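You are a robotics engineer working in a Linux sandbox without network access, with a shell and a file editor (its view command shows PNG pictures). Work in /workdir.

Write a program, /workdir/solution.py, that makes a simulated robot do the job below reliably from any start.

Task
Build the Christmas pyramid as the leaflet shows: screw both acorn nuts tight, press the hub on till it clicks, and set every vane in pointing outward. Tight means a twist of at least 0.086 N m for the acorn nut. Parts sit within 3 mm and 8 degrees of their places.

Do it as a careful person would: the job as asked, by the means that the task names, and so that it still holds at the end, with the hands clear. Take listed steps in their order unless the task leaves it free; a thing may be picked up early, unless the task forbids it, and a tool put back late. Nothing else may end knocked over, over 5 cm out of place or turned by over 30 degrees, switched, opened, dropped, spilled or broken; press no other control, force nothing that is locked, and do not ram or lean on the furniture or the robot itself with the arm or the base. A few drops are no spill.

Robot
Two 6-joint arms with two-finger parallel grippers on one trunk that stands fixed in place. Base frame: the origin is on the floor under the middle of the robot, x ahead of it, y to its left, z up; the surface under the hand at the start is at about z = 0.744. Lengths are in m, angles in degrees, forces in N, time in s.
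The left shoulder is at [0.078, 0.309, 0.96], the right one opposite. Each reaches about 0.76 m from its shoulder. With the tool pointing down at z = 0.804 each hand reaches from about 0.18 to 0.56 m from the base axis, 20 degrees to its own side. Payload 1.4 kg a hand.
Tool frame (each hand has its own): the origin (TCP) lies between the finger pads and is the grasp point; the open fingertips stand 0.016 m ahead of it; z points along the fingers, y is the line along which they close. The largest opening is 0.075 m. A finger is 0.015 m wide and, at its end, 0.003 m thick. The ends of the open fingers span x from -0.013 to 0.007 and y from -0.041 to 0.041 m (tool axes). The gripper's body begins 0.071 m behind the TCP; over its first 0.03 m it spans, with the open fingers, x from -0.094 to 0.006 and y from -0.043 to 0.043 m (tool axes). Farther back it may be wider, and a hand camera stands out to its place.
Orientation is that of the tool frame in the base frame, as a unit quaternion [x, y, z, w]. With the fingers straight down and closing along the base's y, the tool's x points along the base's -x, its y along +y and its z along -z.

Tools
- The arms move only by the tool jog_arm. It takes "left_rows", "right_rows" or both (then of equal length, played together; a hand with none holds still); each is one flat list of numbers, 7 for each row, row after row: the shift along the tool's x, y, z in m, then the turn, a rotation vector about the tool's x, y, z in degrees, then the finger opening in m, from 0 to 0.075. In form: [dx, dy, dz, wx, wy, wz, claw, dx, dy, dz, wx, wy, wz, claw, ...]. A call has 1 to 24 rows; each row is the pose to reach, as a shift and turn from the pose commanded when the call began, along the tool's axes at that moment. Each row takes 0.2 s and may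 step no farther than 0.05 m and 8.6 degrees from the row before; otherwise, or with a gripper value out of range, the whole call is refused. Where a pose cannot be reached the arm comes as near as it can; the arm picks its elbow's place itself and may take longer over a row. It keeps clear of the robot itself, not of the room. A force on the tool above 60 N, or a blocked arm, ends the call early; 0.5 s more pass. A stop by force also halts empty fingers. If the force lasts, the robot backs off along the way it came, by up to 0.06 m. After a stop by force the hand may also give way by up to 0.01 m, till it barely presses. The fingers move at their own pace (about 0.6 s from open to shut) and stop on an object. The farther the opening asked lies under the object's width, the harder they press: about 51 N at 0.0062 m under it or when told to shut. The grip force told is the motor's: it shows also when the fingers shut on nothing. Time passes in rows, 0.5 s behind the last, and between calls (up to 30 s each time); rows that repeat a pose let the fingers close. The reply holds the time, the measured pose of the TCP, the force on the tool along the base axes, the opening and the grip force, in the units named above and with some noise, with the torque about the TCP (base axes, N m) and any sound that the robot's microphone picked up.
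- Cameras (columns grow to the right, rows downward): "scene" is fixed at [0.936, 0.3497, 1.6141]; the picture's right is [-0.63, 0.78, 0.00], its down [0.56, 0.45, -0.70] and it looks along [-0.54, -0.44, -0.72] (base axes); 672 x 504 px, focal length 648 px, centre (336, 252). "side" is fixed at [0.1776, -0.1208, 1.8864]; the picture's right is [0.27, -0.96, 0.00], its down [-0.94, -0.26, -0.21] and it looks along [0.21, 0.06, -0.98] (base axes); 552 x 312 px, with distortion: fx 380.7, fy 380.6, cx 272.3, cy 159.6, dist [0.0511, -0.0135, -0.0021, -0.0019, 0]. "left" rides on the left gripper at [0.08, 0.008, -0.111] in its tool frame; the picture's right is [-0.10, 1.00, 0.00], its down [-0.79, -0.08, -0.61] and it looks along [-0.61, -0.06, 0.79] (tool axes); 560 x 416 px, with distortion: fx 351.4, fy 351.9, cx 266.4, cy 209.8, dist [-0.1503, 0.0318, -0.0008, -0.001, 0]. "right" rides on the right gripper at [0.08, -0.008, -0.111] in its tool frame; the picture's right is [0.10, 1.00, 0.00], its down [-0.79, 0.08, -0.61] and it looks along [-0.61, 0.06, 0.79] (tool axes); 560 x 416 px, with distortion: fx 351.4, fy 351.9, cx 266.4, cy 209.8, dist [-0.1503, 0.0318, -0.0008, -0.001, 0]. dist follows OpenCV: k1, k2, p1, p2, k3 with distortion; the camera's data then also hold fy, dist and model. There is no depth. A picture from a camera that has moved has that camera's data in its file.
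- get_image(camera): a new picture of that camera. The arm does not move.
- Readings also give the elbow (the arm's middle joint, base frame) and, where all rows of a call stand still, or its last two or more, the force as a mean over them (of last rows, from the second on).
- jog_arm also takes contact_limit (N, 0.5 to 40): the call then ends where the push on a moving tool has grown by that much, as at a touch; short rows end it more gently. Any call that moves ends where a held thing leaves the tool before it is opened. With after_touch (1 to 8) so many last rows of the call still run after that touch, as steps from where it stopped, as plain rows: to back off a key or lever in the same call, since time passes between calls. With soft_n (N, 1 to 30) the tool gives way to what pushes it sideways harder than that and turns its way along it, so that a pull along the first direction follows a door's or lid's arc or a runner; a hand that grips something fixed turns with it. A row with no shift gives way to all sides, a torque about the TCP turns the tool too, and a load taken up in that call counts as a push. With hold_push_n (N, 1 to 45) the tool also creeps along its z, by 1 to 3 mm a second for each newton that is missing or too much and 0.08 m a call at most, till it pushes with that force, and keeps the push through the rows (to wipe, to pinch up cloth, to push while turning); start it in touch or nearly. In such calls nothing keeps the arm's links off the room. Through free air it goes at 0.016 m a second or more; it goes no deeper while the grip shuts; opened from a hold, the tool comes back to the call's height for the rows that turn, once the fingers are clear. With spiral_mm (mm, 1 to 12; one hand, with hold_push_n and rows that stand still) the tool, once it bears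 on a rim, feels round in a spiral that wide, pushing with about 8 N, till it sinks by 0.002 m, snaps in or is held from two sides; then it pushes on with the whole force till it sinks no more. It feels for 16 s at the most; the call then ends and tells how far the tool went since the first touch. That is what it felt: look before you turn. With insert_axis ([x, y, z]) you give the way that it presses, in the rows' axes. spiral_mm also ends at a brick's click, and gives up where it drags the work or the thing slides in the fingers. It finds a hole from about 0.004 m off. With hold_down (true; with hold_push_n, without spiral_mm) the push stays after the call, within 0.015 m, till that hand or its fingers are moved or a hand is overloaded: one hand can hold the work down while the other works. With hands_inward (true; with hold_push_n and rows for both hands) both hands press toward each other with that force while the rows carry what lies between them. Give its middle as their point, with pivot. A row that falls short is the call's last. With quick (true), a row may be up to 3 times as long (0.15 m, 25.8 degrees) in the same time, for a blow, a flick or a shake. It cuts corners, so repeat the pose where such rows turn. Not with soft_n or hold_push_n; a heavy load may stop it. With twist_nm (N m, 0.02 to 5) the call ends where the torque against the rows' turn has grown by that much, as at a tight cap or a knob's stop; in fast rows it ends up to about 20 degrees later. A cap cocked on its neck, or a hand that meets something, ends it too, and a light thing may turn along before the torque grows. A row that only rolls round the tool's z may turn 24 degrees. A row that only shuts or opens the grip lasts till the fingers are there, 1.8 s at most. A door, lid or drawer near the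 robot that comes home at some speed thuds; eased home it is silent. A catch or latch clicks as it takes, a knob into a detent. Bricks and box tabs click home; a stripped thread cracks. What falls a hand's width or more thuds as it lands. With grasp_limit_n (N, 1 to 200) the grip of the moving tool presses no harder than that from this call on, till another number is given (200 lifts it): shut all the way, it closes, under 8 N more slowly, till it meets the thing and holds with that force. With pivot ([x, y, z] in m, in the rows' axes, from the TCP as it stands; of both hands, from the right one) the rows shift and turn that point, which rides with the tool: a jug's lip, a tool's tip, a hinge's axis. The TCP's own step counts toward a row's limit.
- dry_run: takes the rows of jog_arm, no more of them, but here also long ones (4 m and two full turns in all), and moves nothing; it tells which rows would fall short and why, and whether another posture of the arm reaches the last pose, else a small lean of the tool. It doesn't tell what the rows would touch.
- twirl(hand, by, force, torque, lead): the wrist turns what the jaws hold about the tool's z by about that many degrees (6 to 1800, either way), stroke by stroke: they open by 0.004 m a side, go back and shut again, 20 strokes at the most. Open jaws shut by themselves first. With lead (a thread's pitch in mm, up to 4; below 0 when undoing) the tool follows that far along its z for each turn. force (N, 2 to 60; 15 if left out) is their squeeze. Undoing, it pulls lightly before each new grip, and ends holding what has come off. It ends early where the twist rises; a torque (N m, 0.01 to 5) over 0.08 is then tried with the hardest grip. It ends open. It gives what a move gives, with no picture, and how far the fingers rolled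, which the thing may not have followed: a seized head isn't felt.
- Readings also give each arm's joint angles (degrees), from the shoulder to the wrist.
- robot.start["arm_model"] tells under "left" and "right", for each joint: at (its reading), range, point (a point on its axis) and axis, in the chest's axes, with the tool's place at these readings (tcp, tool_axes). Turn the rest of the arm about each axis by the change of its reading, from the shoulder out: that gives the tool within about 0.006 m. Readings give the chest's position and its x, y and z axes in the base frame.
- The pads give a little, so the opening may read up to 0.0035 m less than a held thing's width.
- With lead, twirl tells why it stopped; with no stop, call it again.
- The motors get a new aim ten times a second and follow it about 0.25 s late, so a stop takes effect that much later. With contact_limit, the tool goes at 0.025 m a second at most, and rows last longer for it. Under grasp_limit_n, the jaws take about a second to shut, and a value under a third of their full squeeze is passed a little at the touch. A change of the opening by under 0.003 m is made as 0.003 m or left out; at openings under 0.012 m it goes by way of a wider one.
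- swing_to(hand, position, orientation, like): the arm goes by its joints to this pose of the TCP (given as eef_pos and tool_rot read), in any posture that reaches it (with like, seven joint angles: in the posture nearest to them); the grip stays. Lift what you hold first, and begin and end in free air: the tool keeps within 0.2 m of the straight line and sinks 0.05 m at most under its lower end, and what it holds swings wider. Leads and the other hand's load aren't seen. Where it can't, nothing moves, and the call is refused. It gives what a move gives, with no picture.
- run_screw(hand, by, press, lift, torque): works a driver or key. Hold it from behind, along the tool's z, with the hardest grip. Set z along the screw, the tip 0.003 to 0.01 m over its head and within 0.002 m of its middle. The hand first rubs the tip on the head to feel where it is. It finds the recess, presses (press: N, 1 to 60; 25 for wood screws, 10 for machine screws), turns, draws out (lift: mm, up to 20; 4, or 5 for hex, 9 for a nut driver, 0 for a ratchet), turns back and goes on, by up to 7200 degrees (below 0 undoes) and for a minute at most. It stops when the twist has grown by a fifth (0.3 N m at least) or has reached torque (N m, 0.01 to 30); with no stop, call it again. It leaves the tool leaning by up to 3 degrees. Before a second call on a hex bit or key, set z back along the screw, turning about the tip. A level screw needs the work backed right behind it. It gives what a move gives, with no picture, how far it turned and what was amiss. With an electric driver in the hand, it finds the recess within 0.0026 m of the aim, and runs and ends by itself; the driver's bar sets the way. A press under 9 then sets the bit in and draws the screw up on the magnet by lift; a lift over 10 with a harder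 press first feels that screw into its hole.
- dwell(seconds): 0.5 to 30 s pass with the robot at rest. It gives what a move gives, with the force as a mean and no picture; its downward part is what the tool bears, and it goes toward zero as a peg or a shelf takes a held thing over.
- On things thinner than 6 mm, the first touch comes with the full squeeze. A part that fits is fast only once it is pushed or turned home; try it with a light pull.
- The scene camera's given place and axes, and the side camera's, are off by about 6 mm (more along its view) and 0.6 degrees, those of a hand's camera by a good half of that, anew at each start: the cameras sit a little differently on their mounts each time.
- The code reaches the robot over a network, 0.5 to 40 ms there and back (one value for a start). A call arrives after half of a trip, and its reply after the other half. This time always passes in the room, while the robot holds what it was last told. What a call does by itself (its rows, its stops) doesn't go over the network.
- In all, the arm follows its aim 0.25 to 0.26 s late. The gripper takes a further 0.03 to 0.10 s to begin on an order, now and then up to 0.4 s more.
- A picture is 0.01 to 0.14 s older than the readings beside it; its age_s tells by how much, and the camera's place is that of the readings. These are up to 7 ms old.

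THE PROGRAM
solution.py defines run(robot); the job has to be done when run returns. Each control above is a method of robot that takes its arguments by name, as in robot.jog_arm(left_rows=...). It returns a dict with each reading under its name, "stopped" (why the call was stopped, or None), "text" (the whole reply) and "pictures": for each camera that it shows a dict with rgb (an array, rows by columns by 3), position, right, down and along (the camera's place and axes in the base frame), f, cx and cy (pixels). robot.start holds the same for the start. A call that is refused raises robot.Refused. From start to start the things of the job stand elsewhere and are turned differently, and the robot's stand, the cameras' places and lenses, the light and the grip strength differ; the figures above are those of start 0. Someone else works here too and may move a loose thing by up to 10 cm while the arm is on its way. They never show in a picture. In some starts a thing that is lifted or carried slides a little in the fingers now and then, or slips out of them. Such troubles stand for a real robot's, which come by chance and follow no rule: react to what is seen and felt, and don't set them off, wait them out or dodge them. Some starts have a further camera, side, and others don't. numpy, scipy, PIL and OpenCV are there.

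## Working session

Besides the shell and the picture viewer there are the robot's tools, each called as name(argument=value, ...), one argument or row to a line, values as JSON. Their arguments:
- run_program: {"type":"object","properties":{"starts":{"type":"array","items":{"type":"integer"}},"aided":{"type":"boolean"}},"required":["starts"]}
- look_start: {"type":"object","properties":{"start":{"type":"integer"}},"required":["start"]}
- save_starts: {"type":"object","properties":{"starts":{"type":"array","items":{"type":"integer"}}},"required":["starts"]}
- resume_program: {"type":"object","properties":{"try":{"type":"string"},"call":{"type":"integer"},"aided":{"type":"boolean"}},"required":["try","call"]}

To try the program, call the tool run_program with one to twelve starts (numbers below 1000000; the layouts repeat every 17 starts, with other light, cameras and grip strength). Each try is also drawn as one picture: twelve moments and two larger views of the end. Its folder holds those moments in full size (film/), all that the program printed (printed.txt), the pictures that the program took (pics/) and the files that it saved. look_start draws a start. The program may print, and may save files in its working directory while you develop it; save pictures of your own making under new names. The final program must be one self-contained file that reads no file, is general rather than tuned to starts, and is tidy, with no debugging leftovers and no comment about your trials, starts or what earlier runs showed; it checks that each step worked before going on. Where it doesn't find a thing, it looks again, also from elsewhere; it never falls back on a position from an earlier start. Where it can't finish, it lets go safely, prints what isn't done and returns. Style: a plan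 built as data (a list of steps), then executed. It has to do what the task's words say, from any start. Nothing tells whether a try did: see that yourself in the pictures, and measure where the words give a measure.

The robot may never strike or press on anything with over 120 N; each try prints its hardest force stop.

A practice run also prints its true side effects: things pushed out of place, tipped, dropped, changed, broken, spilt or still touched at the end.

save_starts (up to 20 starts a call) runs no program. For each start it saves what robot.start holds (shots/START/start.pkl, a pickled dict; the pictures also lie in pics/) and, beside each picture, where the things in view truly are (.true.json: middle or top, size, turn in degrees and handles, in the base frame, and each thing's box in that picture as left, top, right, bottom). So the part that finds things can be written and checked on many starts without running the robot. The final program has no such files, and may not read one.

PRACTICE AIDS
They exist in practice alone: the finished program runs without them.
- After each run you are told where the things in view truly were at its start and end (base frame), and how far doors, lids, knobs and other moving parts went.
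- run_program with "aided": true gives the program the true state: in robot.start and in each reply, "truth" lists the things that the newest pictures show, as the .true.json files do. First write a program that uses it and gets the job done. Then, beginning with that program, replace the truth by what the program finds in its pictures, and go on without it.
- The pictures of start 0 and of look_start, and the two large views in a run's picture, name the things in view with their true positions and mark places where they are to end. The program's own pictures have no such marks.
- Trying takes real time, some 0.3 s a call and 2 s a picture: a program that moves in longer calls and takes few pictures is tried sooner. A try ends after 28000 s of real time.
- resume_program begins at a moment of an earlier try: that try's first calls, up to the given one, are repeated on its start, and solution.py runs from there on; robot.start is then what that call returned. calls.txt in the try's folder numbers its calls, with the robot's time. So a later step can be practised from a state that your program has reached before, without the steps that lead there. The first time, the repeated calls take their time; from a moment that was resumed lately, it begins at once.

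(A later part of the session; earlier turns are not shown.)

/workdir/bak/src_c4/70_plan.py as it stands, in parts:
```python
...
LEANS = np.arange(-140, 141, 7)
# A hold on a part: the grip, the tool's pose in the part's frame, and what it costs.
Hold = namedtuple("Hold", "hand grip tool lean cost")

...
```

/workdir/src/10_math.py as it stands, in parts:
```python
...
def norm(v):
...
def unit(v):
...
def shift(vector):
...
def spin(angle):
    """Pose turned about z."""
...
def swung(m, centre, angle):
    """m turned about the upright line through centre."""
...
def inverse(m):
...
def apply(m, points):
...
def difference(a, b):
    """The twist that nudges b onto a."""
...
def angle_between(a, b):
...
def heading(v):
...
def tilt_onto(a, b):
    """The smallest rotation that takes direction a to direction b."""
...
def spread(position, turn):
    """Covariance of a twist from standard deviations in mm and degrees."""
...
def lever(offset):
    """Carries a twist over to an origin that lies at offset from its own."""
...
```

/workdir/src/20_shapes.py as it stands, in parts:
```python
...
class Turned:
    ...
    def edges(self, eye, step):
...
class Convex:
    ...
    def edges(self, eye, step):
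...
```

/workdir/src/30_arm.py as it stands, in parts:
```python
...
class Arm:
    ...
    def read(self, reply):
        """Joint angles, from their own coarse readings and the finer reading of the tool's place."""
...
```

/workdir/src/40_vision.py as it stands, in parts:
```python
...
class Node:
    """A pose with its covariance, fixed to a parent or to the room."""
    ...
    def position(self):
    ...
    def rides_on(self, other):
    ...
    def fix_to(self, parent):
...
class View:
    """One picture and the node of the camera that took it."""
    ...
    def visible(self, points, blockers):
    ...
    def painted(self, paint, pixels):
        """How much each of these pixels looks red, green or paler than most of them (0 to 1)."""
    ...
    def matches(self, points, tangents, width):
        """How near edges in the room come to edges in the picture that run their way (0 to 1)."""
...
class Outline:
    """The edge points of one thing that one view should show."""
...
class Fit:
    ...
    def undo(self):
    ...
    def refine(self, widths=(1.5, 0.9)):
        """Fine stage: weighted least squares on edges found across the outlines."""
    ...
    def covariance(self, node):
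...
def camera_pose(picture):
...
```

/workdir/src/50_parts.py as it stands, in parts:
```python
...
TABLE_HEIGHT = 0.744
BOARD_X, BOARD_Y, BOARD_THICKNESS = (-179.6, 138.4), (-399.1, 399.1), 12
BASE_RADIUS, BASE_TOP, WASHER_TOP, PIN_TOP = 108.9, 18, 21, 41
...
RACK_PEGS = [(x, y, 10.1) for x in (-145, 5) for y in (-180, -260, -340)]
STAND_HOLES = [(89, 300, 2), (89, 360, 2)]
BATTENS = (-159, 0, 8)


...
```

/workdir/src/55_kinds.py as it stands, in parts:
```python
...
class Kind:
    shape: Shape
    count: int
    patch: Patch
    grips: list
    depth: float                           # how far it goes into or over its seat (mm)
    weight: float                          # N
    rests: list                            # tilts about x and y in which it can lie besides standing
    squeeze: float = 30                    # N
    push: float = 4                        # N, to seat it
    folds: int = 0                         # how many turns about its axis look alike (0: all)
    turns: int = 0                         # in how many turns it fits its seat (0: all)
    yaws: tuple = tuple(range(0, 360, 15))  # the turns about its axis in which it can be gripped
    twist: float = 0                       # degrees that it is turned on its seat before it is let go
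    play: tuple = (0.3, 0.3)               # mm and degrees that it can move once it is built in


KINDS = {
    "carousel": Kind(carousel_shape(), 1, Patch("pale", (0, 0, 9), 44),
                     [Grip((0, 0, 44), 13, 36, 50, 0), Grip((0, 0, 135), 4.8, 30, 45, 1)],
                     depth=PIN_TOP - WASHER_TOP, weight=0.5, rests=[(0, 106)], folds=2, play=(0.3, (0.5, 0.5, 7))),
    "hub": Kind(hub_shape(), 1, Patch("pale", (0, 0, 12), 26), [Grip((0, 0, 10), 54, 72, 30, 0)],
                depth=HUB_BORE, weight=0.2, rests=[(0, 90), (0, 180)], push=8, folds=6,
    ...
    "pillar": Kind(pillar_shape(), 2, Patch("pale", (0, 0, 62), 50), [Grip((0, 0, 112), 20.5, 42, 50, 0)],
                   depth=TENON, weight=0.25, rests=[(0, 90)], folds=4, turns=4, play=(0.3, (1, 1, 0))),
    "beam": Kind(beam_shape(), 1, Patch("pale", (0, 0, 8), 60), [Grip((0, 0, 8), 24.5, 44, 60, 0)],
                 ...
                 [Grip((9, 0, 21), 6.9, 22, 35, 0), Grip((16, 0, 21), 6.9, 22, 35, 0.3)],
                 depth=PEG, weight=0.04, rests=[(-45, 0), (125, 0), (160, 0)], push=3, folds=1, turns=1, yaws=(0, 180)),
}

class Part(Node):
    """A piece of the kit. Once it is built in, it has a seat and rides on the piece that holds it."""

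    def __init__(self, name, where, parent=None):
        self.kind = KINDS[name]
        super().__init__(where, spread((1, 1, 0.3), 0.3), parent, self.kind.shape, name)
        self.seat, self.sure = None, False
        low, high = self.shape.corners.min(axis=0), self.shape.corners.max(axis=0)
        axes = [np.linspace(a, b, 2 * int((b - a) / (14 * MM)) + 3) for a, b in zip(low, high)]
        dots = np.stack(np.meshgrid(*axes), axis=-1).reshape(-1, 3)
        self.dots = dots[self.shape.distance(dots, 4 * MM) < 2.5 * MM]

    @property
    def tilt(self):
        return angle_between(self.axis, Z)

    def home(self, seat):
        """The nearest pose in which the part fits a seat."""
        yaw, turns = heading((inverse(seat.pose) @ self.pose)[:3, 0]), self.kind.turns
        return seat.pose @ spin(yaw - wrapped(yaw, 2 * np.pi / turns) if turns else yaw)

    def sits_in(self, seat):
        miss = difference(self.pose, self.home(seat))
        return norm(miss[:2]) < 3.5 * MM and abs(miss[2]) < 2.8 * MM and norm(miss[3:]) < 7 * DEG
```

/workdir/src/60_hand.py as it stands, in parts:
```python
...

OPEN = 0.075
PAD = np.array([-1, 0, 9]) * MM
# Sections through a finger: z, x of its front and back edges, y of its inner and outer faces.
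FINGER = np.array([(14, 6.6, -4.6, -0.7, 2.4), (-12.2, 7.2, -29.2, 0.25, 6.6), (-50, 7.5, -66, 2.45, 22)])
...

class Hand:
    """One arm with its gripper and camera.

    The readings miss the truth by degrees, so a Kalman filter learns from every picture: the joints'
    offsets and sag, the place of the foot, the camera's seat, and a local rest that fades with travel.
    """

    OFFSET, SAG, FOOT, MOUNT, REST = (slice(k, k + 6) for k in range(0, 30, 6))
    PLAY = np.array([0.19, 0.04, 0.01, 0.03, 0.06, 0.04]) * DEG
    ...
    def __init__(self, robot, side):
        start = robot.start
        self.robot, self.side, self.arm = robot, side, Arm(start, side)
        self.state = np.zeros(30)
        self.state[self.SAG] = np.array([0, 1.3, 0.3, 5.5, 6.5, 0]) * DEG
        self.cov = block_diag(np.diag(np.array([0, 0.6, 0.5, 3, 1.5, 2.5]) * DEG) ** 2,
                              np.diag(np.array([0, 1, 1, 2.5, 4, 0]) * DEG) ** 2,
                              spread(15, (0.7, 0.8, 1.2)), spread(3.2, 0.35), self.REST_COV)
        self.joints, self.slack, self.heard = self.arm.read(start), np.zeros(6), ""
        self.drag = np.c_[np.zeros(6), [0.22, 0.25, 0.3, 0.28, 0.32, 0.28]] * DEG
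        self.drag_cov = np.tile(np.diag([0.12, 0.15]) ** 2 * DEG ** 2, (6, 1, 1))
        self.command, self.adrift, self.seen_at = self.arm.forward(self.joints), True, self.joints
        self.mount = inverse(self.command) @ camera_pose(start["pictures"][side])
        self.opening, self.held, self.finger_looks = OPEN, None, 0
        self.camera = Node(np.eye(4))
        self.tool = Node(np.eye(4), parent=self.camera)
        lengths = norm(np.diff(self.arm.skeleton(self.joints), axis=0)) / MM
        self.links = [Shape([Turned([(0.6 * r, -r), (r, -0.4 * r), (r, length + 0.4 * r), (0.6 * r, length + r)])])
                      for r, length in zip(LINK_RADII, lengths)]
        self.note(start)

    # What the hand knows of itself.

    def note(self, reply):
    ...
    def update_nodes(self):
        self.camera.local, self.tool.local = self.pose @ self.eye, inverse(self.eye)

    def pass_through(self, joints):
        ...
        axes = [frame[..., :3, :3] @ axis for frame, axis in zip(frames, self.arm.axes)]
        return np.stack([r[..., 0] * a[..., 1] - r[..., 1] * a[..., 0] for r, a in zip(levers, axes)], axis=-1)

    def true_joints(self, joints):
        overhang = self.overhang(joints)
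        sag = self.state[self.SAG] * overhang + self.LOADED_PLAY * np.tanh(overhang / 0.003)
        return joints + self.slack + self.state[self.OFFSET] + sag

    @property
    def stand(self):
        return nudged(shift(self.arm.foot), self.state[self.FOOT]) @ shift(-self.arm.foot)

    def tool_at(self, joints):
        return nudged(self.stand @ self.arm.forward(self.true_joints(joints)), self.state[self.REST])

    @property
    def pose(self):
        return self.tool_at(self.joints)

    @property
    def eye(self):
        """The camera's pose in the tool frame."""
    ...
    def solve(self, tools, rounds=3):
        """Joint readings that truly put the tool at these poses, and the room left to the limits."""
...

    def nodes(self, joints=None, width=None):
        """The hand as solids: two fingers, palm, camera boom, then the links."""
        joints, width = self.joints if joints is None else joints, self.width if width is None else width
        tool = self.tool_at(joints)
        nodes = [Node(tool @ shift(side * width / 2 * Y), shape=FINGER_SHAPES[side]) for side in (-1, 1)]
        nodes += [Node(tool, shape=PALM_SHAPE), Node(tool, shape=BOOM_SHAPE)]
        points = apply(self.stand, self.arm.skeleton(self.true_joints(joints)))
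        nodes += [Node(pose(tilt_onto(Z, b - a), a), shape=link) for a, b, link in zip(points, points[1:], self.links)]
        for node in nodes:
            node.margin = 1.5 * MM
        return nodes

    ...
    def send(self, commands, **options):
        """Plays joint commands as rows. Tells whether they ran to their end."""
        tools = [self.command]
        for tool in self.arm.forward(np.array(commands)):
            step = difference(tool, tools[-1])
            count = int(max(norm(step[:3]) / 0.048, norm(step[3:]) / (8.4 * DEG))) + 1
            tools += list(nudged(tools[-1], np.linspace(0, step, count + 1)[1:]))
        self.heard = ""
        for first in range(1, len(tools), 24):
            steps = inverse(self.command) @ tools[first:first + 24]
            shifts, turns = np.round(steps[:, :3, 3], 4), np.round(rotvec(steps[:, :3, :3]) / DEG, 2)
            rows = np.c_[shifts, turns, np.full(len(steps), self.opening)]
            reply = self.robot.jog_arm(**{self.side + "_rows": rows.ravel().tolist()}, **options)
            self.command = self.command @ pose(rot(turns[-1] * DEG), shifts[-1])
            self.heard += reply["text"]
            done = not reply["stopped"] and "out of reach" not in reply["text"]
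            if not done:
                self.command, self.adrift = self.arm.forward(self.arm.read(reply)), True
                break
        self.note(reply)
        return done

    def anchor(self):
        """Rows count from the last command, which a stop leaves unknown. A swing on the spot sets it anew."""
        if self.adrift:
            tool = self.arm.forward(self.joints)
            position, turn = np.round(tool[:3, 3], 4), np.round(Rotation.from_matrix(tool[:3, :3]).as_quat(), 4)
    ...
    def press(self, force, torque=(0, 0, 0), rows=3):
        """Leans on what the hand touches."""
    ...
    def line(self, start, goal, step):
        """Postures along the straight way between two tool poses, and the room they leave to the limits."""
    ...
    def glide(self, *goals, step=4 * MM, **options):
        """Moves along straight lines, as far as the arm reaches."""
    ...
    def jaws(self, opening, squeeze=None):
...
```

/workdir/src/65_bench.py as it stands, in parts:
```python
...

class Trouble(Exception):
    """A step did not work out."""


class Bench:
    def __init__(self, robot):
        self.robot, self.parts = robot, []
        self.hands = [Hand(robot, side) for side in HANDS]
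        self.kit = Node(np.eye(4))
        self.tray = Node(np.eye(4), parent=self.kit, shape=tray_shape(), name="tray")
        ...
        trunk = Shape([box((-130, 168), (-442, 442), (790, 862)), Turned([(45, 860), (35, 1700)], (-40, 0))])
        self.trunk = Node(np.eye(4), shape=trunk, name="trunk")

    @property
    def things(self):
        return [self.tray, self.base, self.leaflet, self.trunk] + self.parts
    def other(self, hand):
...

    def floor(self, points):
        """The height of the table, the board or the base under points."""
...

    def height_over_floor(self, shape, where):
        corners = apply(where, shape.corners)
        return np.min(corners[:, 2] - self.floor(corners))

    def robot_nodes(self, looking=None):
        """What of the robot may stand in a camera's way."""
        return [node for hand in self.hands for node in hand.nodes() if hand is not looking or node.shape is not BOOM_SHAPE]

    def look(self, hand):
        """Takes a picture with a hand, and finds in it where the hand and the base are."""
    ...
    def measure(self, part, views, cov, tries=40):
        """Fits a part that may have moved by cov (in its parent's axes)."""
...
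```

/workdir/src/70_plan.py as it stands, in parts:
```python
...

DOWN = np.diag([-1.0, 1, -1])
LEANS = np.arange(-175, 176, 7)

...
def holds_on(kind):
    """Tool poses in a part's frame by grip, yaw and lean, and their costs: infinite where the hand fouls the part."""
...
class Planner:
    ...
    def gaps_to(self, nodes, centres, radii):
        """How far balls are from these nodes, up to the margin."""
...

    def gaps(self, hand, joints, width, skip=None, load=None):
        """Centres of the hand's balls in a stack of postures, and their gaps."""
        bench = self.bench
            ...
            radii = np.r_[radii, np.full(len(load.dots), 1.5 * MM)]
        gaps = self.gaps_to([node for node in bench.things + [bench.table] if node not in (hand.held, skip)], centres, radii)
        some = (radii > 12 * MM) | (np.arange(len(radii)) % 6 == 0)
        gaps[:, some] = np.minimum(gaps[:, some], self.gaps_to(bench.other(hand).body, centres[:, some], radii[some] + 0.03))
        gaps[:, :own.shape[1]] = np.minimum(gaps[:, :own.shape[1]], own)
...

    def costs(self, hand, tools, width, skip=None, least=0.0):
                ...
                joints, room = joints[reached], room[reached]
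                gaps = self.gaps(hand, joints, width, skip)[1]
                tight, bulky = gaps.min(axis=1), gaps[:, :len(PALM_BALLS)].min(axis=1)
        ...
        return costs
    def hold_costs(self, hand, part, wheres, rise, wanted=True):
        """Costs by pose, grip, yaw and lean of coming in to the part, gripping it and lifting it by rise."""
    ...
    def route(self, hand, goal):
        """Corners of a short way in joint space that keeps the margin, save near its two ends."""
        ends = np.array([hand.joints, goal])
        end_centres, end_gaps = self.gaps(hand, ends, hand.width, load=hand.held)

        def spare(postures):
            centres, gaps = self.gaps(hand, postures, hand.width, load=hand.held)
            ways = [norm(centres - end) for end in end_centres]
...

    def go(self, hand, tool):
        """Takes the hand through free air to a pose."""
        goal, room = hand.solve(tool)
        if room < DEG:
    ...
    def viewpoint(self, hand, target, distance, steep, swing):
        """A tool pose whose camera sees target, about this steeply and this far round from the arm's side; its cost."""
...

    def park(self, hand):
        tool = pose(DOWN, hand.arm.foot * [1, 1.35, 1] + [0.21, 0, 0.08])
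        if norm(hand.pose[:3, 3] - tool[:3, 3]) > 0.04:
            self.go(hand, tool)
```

```bash
cd /workdir
cat > src/80_find.py <<'EOF'


# ---------------------------------------------------------------------------
# Finding the kit and its loose parts.
# ---------------------------------------------------------------------------

def grid(xs, ys, step, z=0.0):
    return np.stack(np.meshgrid(np.arange(*xs, step), np.arange(*ys, step), z, indexing="ij"), axis=-1)[:, :, 0]


def peaks(values, window, count):
    """Indices of the highest local maxima of a map."""
    values = values.astype(np.float32)
    found = np.argwhere((values >= cv2.dilate(values, np.ones((window, window), np.uint8))) & (values > 0))
    return tuple(found[np.argsort(-values[tuple(found.T)])[:count]].T)


# Where to look: x and y on the board (mm), distance (m), steepness and swing (degrees).
FIRST_LOOKS = {"right": [(-30, -120, 0.36, 60, 0), (0, 0, 0.3, 50, 20)], "left": [(0, 90, 0.38, 60, 0)]}
SWEEPS = [[(-80, 190, 0.32, 75, -20), (20, 300, 0.32, 65, -30), (-70, 370, 0.32, 75, 20), (40, 380, 0.32, 60, 10)],
          [(60, 470, 0.32, 60, -20), (-120, 470, 0.32, 70, -20), (-170, 290, 0.32, 80, 0), (-150, 110, 0.32, 70, 20),
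           (90, 190, 0.34, 60, 20)],
          [(-120, -30, 0.32, 70, -20), (80, -80, 0.34, 60, -20), (-70, -200, 0.32, 70, 20), (60, -300, 0.32, 60, 0),
           (-90, -380, 0.32, 70, -20)]]


class Finder:
    CERTAIN, LIKELY, POSSIBLE = 0.63, 0.54, 0.42

    def __init__(self, bench, planner):
        self.bench, self.planner = bench, planner

    # The kit, from the fixed cameras.

    def kit_guesses(self, view, things):
        """Looks for the base's round rim, then turns the rest of the kit about it."""
        places = grid((0.2, 0.8), (-0.4, 0.4), 8 * MM, TABLE_HEIGHT + BOARD_THICKNESS * MM)
        rim, tangents = Rim((0, 0, BASE_TOP), BASE_RADIUS).edges(Z, 16 * MM)
        places = places[peaks(view.matches(places[:, :, None] + rim, tangents, 2.5).mean(axis=-1), 7, 8)]
        guesses = []
        for place in places:
            self.bench.kit.local = shift(place)
            outlines = [Outline(view, thing, things, 8) for thing in things]
            points = np.vstack([apply(o.thing.local, o.points) for o in outlines])
            tangents = np.vstack([o.tangents for o in outlines])
            turns = spin(np.radians(np.arange(-30, 31, 1.5)))
            poses = shift(place + grid((-0.008, 0.01), (-0.008, 0.01), 0.008).reshape(-1, 1, 3)) @ turns
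            scores = view.matches(apply(poses, points), apply(turns, tangents), 2.0).sum(axis=-1) / (len(points) + 30)
            guesses.append((scores.max() - np.median(scores), poses.reshape(-1, 4, 4)[np.argmax(scores)]))
        return [guess for _, guess in sorted(guesses, key=lambda entry: -entry[0])[:2]]

    def fit_kit(self, pictures):
        """Fits the kit to the fixed cameras' pictures. Tells whether it is there."""
        bench = self.bench
        views = [View(picture, Node(camera_pose(picture), spread(7, 0.5)), bench.robot_nodes() + [bench.trunk])
                 for picture in pictures]
        things, found = [bench.tray, bench.base] + bench.parts, []
        bench.kit.cov = spread((15, 15, 9), (0, 0, 1.5))
        for guess in [guess for view in views for guess in self.kit_guesses(view, things)]:
            bench.kit.local = guess
            fit = Fit(views, things, [bench.kit] + [view.camera for view in views], things)
            fit.search(200, 8).search(20, 3).refine()
            found.append((fit.quality, bench.kit.local))
            fit.undo()
            if fit.quality > 0.6:
                break
        quality, bench.kit.local = max(found, key=lambda entry: entry[0], default=(0, np.eye(4)))
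        return quality > 0.5

    def find_kit(self):
        robot = self.bench.robot
        names = [name for name in robot.start["pictures"] if name not in HANDS]
        if not self.fit_kit([robot.start["pictures"][name] for name in names]):
            self.bench.kit.local = shift(-Z)
            for hand in self.bench.hands:
                hand.glide(shift(0.05 * Z) @ hand.pose, step=12 * MM)
                self.planner.park(hand)
            if not self.fit_kit([robot.get_image(camera=name)["pictures"][name] for name in names]):
                raise Trouble("the kit is nowhere to be seen")

    # Loose parts, in views that are at hand.

    def seeds(self, patch, views):
        """Places where the views agree on a patch of this paint and size, and on no known thing."""
        bench, step = self.bench, 4 * MM
        places = apply(bench.kit.pose, grid((-0.25, 0.2), (-0.56, 0.6), step))
        places[..., 2] = bench.floor(places) + 12 * MM
        total, count = np.zeros(places.shape[:2]), np.zeros(places.shape[:2])
        for view in views:
            coarse = grid((4, view.size[0] + 4), (4, view.size[1] + 4), 8)[..., :2]
            rays, height = view.rays(coarse), view.camera.position[2] - bench.kit.position[2] - MM
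            ends = view.camera.position + rays * height / np.maximum(-rays[:, 2:], 0.25)
            known = [thing for thing in bench.things if thing is not bench.base or patch.paint == "pale"]
            clear = (view.visible(ends, view.blockers + known) & (rays[:, 2] < -0.35)).reshape(coarse.shape[:2])
            pixels, seen = view.pixels(places)
            pixels = pixels.astype(int)
            seen[seen] = cv2.erode(clear.astype(np.uint8), None)[tuple(pixels[seen].T // 8)] > 0
            if seen.any():
                total[seen] += view.painted(patch.paint, pixels[seen])
                count += seen
        sums = [cv2.GaussianBlur(a, (0, 0), 0.5 * patch.radius * MM / step) for a in (total, count)]
        mean = (sums[0] / (sums[1] + 0.15)).astype(np.float32)
        size = 2 * int(2.2 * patch.radius * MM / step) + 1
        lone = cv2.morphologyEx(mean, cv2.MORPH_TOPHAT, cv2.getStructuringElement(cv2.MORPH_ELLIPSE, (size, size)))
        return places[peaks(lone * np.minimum(sums[1], 1) - 0.06, 7, 12)]

    def lies(self, part, seed, views):
        """The likeliest ways for a part to rest with its patch near the seed: standing, lying and leaning."""
        kind, bench = part.kind, self.bench
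        own = spin(np.radians(np.arange(0, 360 / kind.folds, 12) if kind.folds else [0]))
        yaws = spin(np.radians(np.arange(0, 360, 30 if part.shape.radius < 0.05 else 12)))
        groups = [(own, 1), ([yaw @ pose(rot(np.r_[rest, 0] * DEG)) for rest in kind.rests for yaw in yaws], 2)]
        downhill = bench.downhill(seed, kind.patch.radius * MM + 4 * MM)
        if downhill is not None:
            groups.append(([pose(rot(np.cross(Z, downhill) * tilt * DEG)) @ turn for tilt in (15, 25, 35) for turn in own], 1))
        reach = max(8, 0.3 * kind.patch.radius) * MM
        shifts, likeliest = grid((-reach, reach + MM), (-reach, reach + MM), 2.6 * MM).reshape(-1, 1, 3), []
        for turns, count in groups:
            found = []
            for turn in turns:
                where, scores = bench.landed(part.shape, shift(seed) @ turn @ inverse(at(*kind.patch.point))), 0
                for view in views:
                    points, tangents = part.shape.edges(apply(inverse(where), view.camera.position), part.shape.radius / 9)
                    scores += view.matches(apply(where, points) + shifts, apply(turn, tangents), 2.0).mean(axis=1)
                found.append((scores.max(), shift(shifts[np.argmax(scores), 0]) @ where))
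            likeliest += [where for _, where in sorted(found, key=lambda entry: -entry[0])[:count]]
        return likeliest

    def examine(self, name, seed, views, guesses=()):
        """The part of this kind that best explains the edges round a seed, and how well it does."""
        bench, part = self.bench, Part(name, shift(seed))
        probes = seed + grid((-0.012, 0.013), (-0.012, 0.013), 0.012).reshape(-1, 3)
        worth = [view.visible(probes, view.blockers + bench.things).mean() / norm(view.camera.position - seed) for view in views]
        views = [views[k] for k in np.argsort(worth)[::-1][:3] if worth[k] > 0]
        if not views:
            return 0.0, part

        def fitted(where, cov, bonus):
            part.local = where
            fit = bench.measure(part, views, cov, tries=16)
            return fit.quality * fit.count / (fit.count + 10) + bonus, part.local, 3 * fit.covariance(part)

        found = [fitted(where, spread((4, 4, 2), (0.4, 0.4, 5)), 0.01) if where[2, 2] > 0.995
                 else fitted(where, spread((4, 4, 3), (5, 5, 12)), -0.01) for where in self.lies(part, seed, views) + list(guesses)]
        merit, where, _ = max(found, key=lambda entry: entry[0])
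        if merit > 0.3:
            found.append(fitted(where, spread(4, 10), -0.07))
        merit, part.local, part.cov = max(found, key=lambda entry: entry[0])
        if not part.kind.folds:
            part.local = part.local @ spin(heading(part.local[2, :3]))
        inside = self.planner.gaps_to(bench.parts + [bench.leaflet], apply(part.pose, part.dots), 0.0) < -MM
        return merit * (inside.mean() < 0.15), part

    def spot(self, views):
        """Adds the missing parts that these views show, and looks closer at what may be one."""
        bench, doubtful = self.bench, []
        for name, kind in KINDS.items():
            for seed in self.seeds(kind.patch, views) if bench.missing(name) else ():
                if bench.missing(name):
                    merit, part = self.examine(name, seed, views)
                    if merit > self.CERTAIN:
                        part.sure = part.tilt < 2 * DEG and name != "nut"
                        bench.parts.append(part)
                    elif merit > self.POSSIBLE:
                        doubtful.append((merit, part))
        for _, part in sorted(doubtful, key=lambda entry: -entry[0]):
            if bench.missing(part.name) and all(norm(part.middle - other.middle) > 18 * MM for other in bench.parts):
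                bench.parts.append(part)
                self.inspect(part)

    # Going to look.

    def view_of(self, target, distance, steep, swing, hands=None):
        """A view of the target from the hand that gets the best one, as a list."""
        options = [(hand, *self.planner.viewpoint(hand, target, distance, steep, swing)) for hand in hands or self.bench.hands]
        hand, tool, cost = min(options, key=lambda option: option[2] + 20 * norm(target - option[0].arm.foot))
        if cost == np.inf:
            return []
        hand.opening = OPEN
        self.planner.go(hand, tool)
        return [self.bench.look(hand)]

    def sweep(self, stops, hands=None):
        return [view for x, y, *how in stops for view in self.view_of(apply(self.bench.kit.pose, [x * MM, y * MM, 0]), *how, hands)]

    def inspect(self, part):
        """Looks at a loose part from two sides, and strikes it off if it is not there. Gives the views."""
        target = apply(part.pose, np.array(part.kind.patch.point) * MM)
        views = [view for swing in (-40, 40) for view in self.view_of(target, 0.21 + 1.2 * part.shape.radius, 50, swing)]
        self.bench.parts.remove(part)
        merit, found = self.examine(part.name, target, views, [part.pose])
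        if merit > self.LIKELY:
            found.sure = True
            self.bench.parts.append(found)
        return views

    def search(self, views):
        """Looks for all missing parts: in these views, then over more and more of the table."""
        for stops in [[]] + SWEEPS:
            if any(self.bench.missing(name) for name in KINDS):
                views = views[-2:] + self.sweep(stops)
                self.spot(views)

    def survey(self):
        """Finds the kit, lets each hand learn where it is from it, and finds the loose parts."""
        left, right = self.bench.hands
        self.find_kit()
        self.sweep(FIRST_LOOKS["right"], [right])
        self.spot(self.sweep(FIRST_LOOKS["left"] + SWEEPS[0], [left]))
        self.search([])
EOF
cat > src/85_handle.py <<'EOF'


# ---------------------------------------------------------------------------
# Taking parts up, setting them in and putting them down.
# ---------------------------------------------------------------------------

# A way to hold a part: the hand, the grip, and the tool's pose in the part's frame.
Hold = namedtuple("Hold", "hand grip tool")
HOVER, LIFT = 12 * MM, 28 * MM


def any_turn(costs, turns):
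    """Hold costs if the part may be turned about its axis in so many ways (0: in all)."""
    count = costs.shape[-2]
    return np.min([np.roll(costs, k, axis=-2) for k in range(0, count, count // turns if turns else 1)], axis=0)


class Handler:
    def __init__(self, bench, planner):
        self.bench, self.planner = bench, planner
        self.hold, self.origin = None, None

    # Choosing holds. Costs come by hand, pose, grip, yaw and lean.

    def costs(self, part, wheres, rise=LIFT, wanted=(True, True)):
        return np.array([self.planner.hold_costs(hand, part, wheres, rise, chosen)
                         for hand, chosen in zip(self.bench.hands, wanted)])

    def seat_costs(self, part, wheres):
        return any_turn(self.costs(part, wheres, part.kind.depth * MM + HOVER), part.kind.turns)

    def cheapest(self, part, costs):
        """The hold with the least cost, and the number of its pose."""
        hand, where, grip, yaw, lean = np.unravel_index(np.argmin(costs), costs.shape)
        return Hold(self.bench.hands[hand], part.kind.grips[grip], holds_on(part.kind)[0][grip, yaw, lean]), where

    def free_spots(self, part):
        """Level places with room for a part: near it, before each arm and between the arms."""
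        bench, reach = self.bench, part.shape.radius + 12 * MM
        places = apply(bench.kit.pose, grid((-0.16, 0.12), (-0.15, 0.39), 0.02)).reshape(-1, 3)
        rings = places[:, None] + reach * spin(np.arange(8) * np.pi / 4)[:, :3, 0]
        places = places[np.all(np.abs(bench.floor(rings) - bench.kit.position[2]) < MM, axis=1)]
        crowd = np.vstack([apply(other.pose, other.dots) for other in bench.parts if other is not part]
                          + [apply(bench.kit.pose, np.array(RACK_PEGS + STAND_HOLES + BATTEN_ENDS) * MM)])
        room = norm((places[:, None] - crowd)[..., :2]).min(axis=1) - reach
        places, room = places[room > 10 * MM], room[room > 10 * MM]
        fronts = [hand.arm.foot + 0.3 * X for hand in bench.hands]
        anchors = [part.position, np.mean(fronts, axis=0) - 0.1 * X] + fronts
        misses = [norm((places - anchor)[:, :2]) - 2 * np.minimum(room, 0.05) for anchor in anchors]
        return places[sorted({np.argmin(miss) for miss in misses if len(miss)})]

    def stopover(self, part, ends):
        """A hold and a resting pose from which the part can go on to its seat, or that at least rights it a little."""
        kind, yaws = part.kind, spin(np.radians(np.arange(0, 360, 30)))
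        turns = [yaw @ pose(rot(np.r_[rest, 0] * DEG)) for rest in kind.rests for yaw in yaws]
        turns += list(yaws if kind.turns else yaws[:1]) if kind.stands else []
        wheres = np.array([self.bench.landed(part.shape, shift(spot) @ turn @ shift(-part.shape.centre))
                           for spot in self.free_spots(part) for turn in turns])
        if not len(wheres):
            raise Trouble(f"there is no room to put the {part.name} down")
        there = any_turn(self.costs(part, wheres), kind.turns)
        tilts = angle_between(wheres[:, :3, 2], Z)
        onward = np.minimum((there + ends).min(axis=(0, 2, 3, 4)), np.where(tilts < part.tilt - 0.4, 30, np.inf))
        costs = self.costs(part, [part.pose]) + there + (onward + 2 * tilts)[:, None, None, None]
        if costs.min() == np.inf:
            raise Trouble(f"the {part.name} cannot be taken where it lies")
        hold, index = self.cheapest(part, costs)
        return hold, wheres[index]

    # Gripping and letting go.

    def reach_for(self, part, hold):
        """Brings the open fingers before a part, and takes a picture from there."""
        hold.hand.opening = hold.grip.opening * MM
        self.planner.go(hold.hand, part.pose @ hold.tool @ at(0, 0, -hold.grip.back))
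        return self.bench.look(hold.hand)

    def close_on(self, part, hold, squeeze):
        hand, tool = hold.hand, part.pose @ hold.tool
        self.hold, self.origin = hold, part.pose
        hand.glide(tool @ at(0, 0, -hold.grip.back), tool @ at(0, 0, -6), free=True)
        hand.glide(tool, step=2 * MM)
        self.squeeze(part, squeeze)

    def squeeze(self, part, force):
        hand, grip, _ = self.hold
        hand.jaws(0, force)
        if abs(hand.width / MM - grip.width + 1) > 2.2 + 0.06 * grip.width:
            part.sure = False
            raise Trouble(f"the {part.name} is not between the fingers")

    def pick(self, part, hold, trust):
        """Lifts a loose part. The more trust there is in its place, the poorer its outline may match."""
        hand, before, cov = hold.hand, part.local, part.cov
        view = self.reach_for(part, hold)
        fit = self.bench.measure(part, [view], cov + spread((2.5, 2.5, 0.3), (0.2, 0.2, 2 * bool(part.kind.folds))))
        if fit.quality < 0.5 - trust:
            part.local, part.cov, part.sure = before, cov, False
            raise Trouble(f"the {part.name} is not where it was")
        self.close_on(part, hold, part.kind.squeeze)
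        part.fix_to(hand.tool)
        hand.held, part.sure = part, False
        centre = apply(part.local, np.array(hold.grip.point) * MM)
        squared = pose(tilt_onto(part.local[:3, :3] @ hold.tool[:3, 1], Y), centre * [1, 0, 1])
        part.local = squared @ shift(-centre) @ part.local
        hand.glide(shift(LIFT * Z) @ hand.pose)

    def let_go(self, host=None):
        (hand, grip, _), self.hold = self.hold, None
        if hand.held is not None:
            hand.held.fix_to(host)
            hand.held = None
        hand.jaws(grip.opening * MM)
        hand.anchor()
        hand.glide(hand.pose @ at(0, 0, -grip.back), step=6 * MM)

    # Carrying and setting in.

    def carry(self, wheres, rise):
        """Brings the held part above the handiest of these poses. Gives that pose's number."""
        hand, grip, _ = self.hold
        part, count = hand.held, hand.held.kind.turns or 48
        wheres = np.array(wheres)[:, None] @ spin(2 * np.pi * np.arange(count) / count)
        tools = wheres.reshape(-1, 4, 4) @ inverse(part.local)
        above = shift(rise * Z) @ tools
        seated = self.planner.costs(hand, tools, grip.opening * MM, least=-2.5 * MM)
        costs = seated + 8 * tools[:, 2, 1] ** 2 + 0.3 * norm(difference(above, hand.pose)[:, 3:])
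        for stage in (above, tools @ at(0, 0, -grip.back)):
            alive = costs < np.inf
            costs[alive] += self.planner.costs(hand, stage[alive], grip.opening * MM, least=-2.5 * MM)
        for turned in range(1, int(part.kind.twist / 360 * count) + 1):
            costs += np.minimum(np.roll(seated.reshape(-1, count), turned, axis=1).ravel(), 5) / 8
        if costs.min() == np.inf:
            raise Trouble(f"the {part.name} cannot be set down as it is held")
        self.planner.go(hand, above[np.argmin(costs)])
        return np.argmin(costs) // count

    def sight(self):
        """Finds how the held part sits in the fingers, where it may have slid."""
        hand, grip, _ = self.hold
        part, view, found = hand.held, self.bench.look(hand), []
        before, carried = part.local, lever(part.local[:3, 3] - PAD)
        for cov, tries in ((spread((1.5, 0.4, 1), (1.5, 3, 1)), 40), (spread((5, 0.6, 5), (3, 14, 4)), 200)):
            part.local = before
            fit = self.bench.measure(part, [view], carried @ cov @ carried.T, tries)
            found.append((fit.quality - 0.07 * len(found), part.local))
            if fit.quality > 0.7:
                break
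        _, part.local = max(found + [(0.3, before)], key=lambda entry: entry[0])
        return view

    def poise(self, tool):
        """Comes down to a pose, again and again, till the held part is well in line."""
        hand = self.hold.hand
        for attempt in range(7):
            hand.glide(shift(4 * MM * Z) @ tool, tool, step=2 * MM, free=True)
            miss = hand.held.position - (tool @ hand.held.local)[:3, 3]
            if norm(miss[:2]) < (0.5 + 0.1 * attempt) * MM:
                break

    def lower(self, tool):
        """Lowers the held part bit by bit, feeling round where it catches. Tells whether it got down."""
        hand, kind = self.hold.hand, self.hold.hand.held.kind
        heights = np.linspace(kind.depth - 4.5, -2, int(kind.depth / 8) + 1) if kind.depth > 8 else [-2]
        for height in np.array(heights) * MM:
            hand.glide(shift(height * Z) @ tool, step=1.5 * MM)
            for radius in (1.2 * MM, 2.4 * MM, None):
                if hand.pose[2, 3] - tool[2, 3] < max(height, 0) + 2.5 * MM:
                    break
                if radius is None:
                    return False
                circle = radius * spin(np.arange(9) * np.pi / 4)[:, :3, 0]
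                hand.glide(*shift(np.vstack([circle, np.zeros(3)]) + height * Z) @ tool, step=1.5 * MM)
        hand.press(-kind.push * Z)
        return True

    def insert(self, seats):
        """Sets the held part into one of these seats, and keeps hold of it."""
        hand, part = self.hold.hand, self.hold.hand.held
        rise = part.kind.depth * MM + HOVER
        for attempt in range(8):
            seat = seats[self.carry([seat.pose for seat in seats], rise)]
            self.bench.follow(seat.parent, self.sight())
            tool = part.home(seat) @ inverse(part.local)
            way = difference(shift(rise * Z) @ tool, hand.pose)
            if norm(way[:3]) > 10 * MM or norm(way[3:]) > 10 * DEG:
                continue
            tool = shift(RANDOM.normal(size=3) * [1, 1, 0] * min(0.25 * attempt, 1) * MM) @ tool
            self.poise(shift((part.kind.depth + 3.5) * MM * Z) @ tool)
            if self.lower(tool):
                self.bench.follow(seat.parent, self.sight())
                if part.sits_in(seat):
                    return seat
            hand.glide(shift(rise * Z) @ tool, step=3 * MM)
        raise Trouble(f"the {part.name} does not go in")

    def put_down(self, where):
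        hand, part = self.hold.hand, self.hold.hand.held
        self.carry([where], LIFT)
        self.sight()
        tool = part.home(Node(where)) @ inverse(part.local)
        hand.glide(shift(16 * MM * Z) @ tool, shift(-MM * Z) @ tool, step=2.5 * MM)
        self.let_go()

    def arc(self, centre, angle):
        """Postures that swing the hand about the upright through centre, as far toward this angle as it is free."""
        hand, grip, _ = self.hold
        tools = swung(hand.pose, centre, np.linspace(0, angle, int(abs(angle) / (5 * DEG)) + 2)[1:])
        costs = self.planner.costs(hand, tools, grip.opening * MM, least=-2.5 * MM)
        return hand.solve(tools)[0][np.maximum.accumulate(costs) < np.inf]
EOF
python3 - <<'EOF'
def sub(f,a,b,n=1):
    s=open(f).read(); assert a in s,(f,a); open(f,'w').write(s.replace(a,b) if n==0 else s.replace(a,b,n))
sub('src/50_parts.py','BATTENS = (-159, 0, 8)\n','BEAM_REST = (-159, 0, 8)\nBATTEN_ENDS = [(x, y, 8) for x in (-176, -142) for y in (-40, 40)]\n')
sub('src/55_kinds.py','    squeeze: float = 30 ','    stands: bool = True                    # whether it stands safely on the board\n    squeeze: float = 30 ')
sub('src/55_kinds.py','rests=[(0, 90)], folds=4,','rests=[(0, 90)], stands=False, folds=4,')
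sub('src/55_kinds.py','(160, 0)], push=3, folds=1, turns=1, yaws=(0, 180)),','(160, 0)], stands=False, push=3,\n                 folds=1, turns=1, yaws=(0, 180)),')
sub('src/60_hand.py','''        self.camera.local, self.tool.local = self.pose @ self.eye, inverse(self.eye)
''','''        self.pose = self.tool_at(self.joints)
        self.camera.local, self.tool.local = self.pose @ self.eye, inverse(self.eye)
''')
sub('src/60_hand.py','''    @property
    def pose(self):
        return self.tool_at(self.joints)

''','')
sub('src/60_hand.py','''    def nodes(self, joints=None, width=None):
        """The hand as solids: two fingers, palm, camera boom, then the links."""
        joints, width = self.joints if joints is None else joints, self.width if width is None else width
        tool = self.tool_at(joints)
        nodes = [Node(tool @ shift(side * width / 2 * Y)''','''    def nodes(self, joints):
        """The hand as solids: two fingers, palm, camera boom, then the links."""
        tool = self.tool_at(joints)
        nodes = [Node(tool @ shift(side * self.width / 2 * Y)''')
sub('src/60_hand.py','''        self.note(start)
''','''        self.note(start)
        self.berth = pose(DOWN, self.arm.foot * [1, 1.35, 1] + [0.21, 0, 0.08])
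        self.parked_nodes = self.nodes(self.solve(self.berth)[0])
''')
sub('src/60_hand.py','OPEN = 0.075\n','OPEN = 0.075\nDOWN = np.diag([-1.0, 1, -1])\n')
sub('src/60_hand.py','''        self.note(reply)
        return done
''','''        self.note(reply)
        if self.held is not None and ("left the tool" in self.heard or self.width < 1.5 * MM):
            part, self.held = self.held, None
            part.fix_to(None)
            raise Trouble(f"the {part.name} slipped out of the fingers")
        return done
''')
sub('src/60_hand.py','class Hand:','class Trouble(Exception):\n    """A step did not work out."""\n\n\nclass Hand:')
sub('src/65_bench.py','class Trouble(Exception):\n    """A step did not work out."""\n\n\n','')
sub('src/65_bench.py','hand.nodes() if','hand.nodes(hand.joints)\n                if')
sub('src/65_bench.py','''name="trunk")
''','''name="trunk")
        packed = ("beam", [BEAM_REST]), ("vane", RACK_PEGS), ("pillar", STAND_HOLES)
        self.parts = [Part(name, at(*place), self.kit) for name, places in packed for place in places]
''')
sub('src/65_bench.py','self.robot, self.parts = robot, []','self.robot = robot')
sub('src/55_kinds.py','self.seat, self.sure = None, False','self.seat, self.sure = None, parent is not None')
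sub('src/65_bench.py','''    def floor(self, points):''','''    def missing(self, name):
        return KINDS[name].count - sum(part.name == name for part in self.parts)

    def floor(self, points):''')
sub('src/65_bench.py','''    def height_over_floor(self, shape, where):
        corners = apply(where, shape.corners)
        return np.min(corners[:, 2] - self.floor(corners))
''','''    def downhill(self, point, radius):
        """The way down a step of the floor that lies within radius of the point, if there is one."""
        ways = spin(np.arange(36) * np.pi / 18)[:, :3, 0]
        slope = self.floor(point + radius * ways) @ ways
        return -unit(slope) if norm(slope) > MM else None

    def landed(self, shape, where):
        """The pose, raised or lowered till the shape touches the floor."""
        corners = apply(where, np.vstack([shape.corners * [share, share, 1] for share in (1, 0.6, 0.2)]))
        return shift(np.max(self.floor(corners) - corners[:, 2]) * Z) @ where
''')
s=open('src/65_bench.py').read()+'''
    def follow(self, part, view):
        """Fits a built part anew, with what rides on it. The carousel and the hub may have spun to any turn."""
        riders = [other for other in self.parts if other.rides_on(part)]
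        if part is self.base:
            return
        span = 0 if part.name not in ROTOR else 360 if len(riders) > 1 else 360 / part.kind.folds
        before, part.cov, found = part.local, spread(*part.kind.play), [(0.4, part.local)]
        for angle in np.arange(0, max(span, 1), 15):
            part.local = before @ spin(angle * DEG)
            fit = Fit([view], riders, [part], self.things).search(12, 6).refine()
            found.append((fit.quality + 0.02 * (angle == 0), part.local))
            supports = [support for support, count in map(fit.support, riders) if count > 20]
            if len(supports) > 1 and min(supports) > 0.6:
                break
        _, part.local = max(found, key=lambda entry: entry[0])
'''
open('src/65_bench.py','w').write(s)
sub('src/55_kinds.py','''}


class Part''','''}
ROTOR = ("carousel", "hub")


class Part''')
sub('src/70_plan.py','DOWN = np.diag([-1.0, 1, -1])\n','')
sub('src/70_plan.py','''    def gaps(self, hand, joints, width, skip=None, load=None):
        """Centres of the hand's balls in a stack of postures, and their gaps."""''','''    def gaps(self, hand, joints, width, other_arm, skip=None, load=None):
        """Centres of the hand's balls in a stack of postures, and their gaps."""''')
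sub('src/70_plan.py','bench.other(hand).body','other_arm')
sub('src/70_plan.py','''        gaps = self.gaps_to([node for node in bench.things + [bench.table] if node not in (hand.held, skip)], centres, radii)
''','''        things = [node for node in bench.things + [bench.table] if not (node.rides_on(hand.tool) or node is skip)]
        gaps = self.gaps_to(things, centres, radii)
''')
sub('src/70_plan.py','self.gaps(hand, joints, width, skip)[1]','self.gaps(hand, joints, width, self.bench.other(hand).parked_nodes, skip)[1]')
sub('src/70_plan.py','''        ends = np.array([hand.joints, goal])
        end_centres, end_gaps = self.gaps(hand, ends, hand.width, load=hand.held)
''','''        ends, other = np.array([hand.joints, goal]), self.bench.other(hand)
        width, other_arm = max(hand.width, hand.opening), other.nodes(other.joints)
        end_centres, end_gaps = self.gaps(hand, ends, width, other_arm, load=hand.held)
''')
sub('src/70_plan.py','self.gaps(hand, postures, hand.width, load=hand.held)','self.gaps(hand, postures, width, other_arm, load=hand.held)')
sub('src/70_plan.py','''    def go(self, hand, tool):
        """Takes the hand through free air to a pose."""
''','''    def travel(self, hand, tool):
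        """Takes the hand through free air to a pose."""
''')
s=open('src/70_plan.py').read(); s=s[:s.index('    def park(')]+'''    def park(self, hand):
        if norm(difference(hand.pose, hand.berth) * np.repeat([1, 0.1], 3)) > 0.04:
            self.travel(hand, hand.berth)

    def go(self, hand, tool):
        """Gets the other arm out of the way, then travels."""
        self.park(self.bench.other(hand))
        self.travel(hand, tool)
'''
open('src/70_plan.py','w').write(s)
EOF
```

```text
(no output)
```

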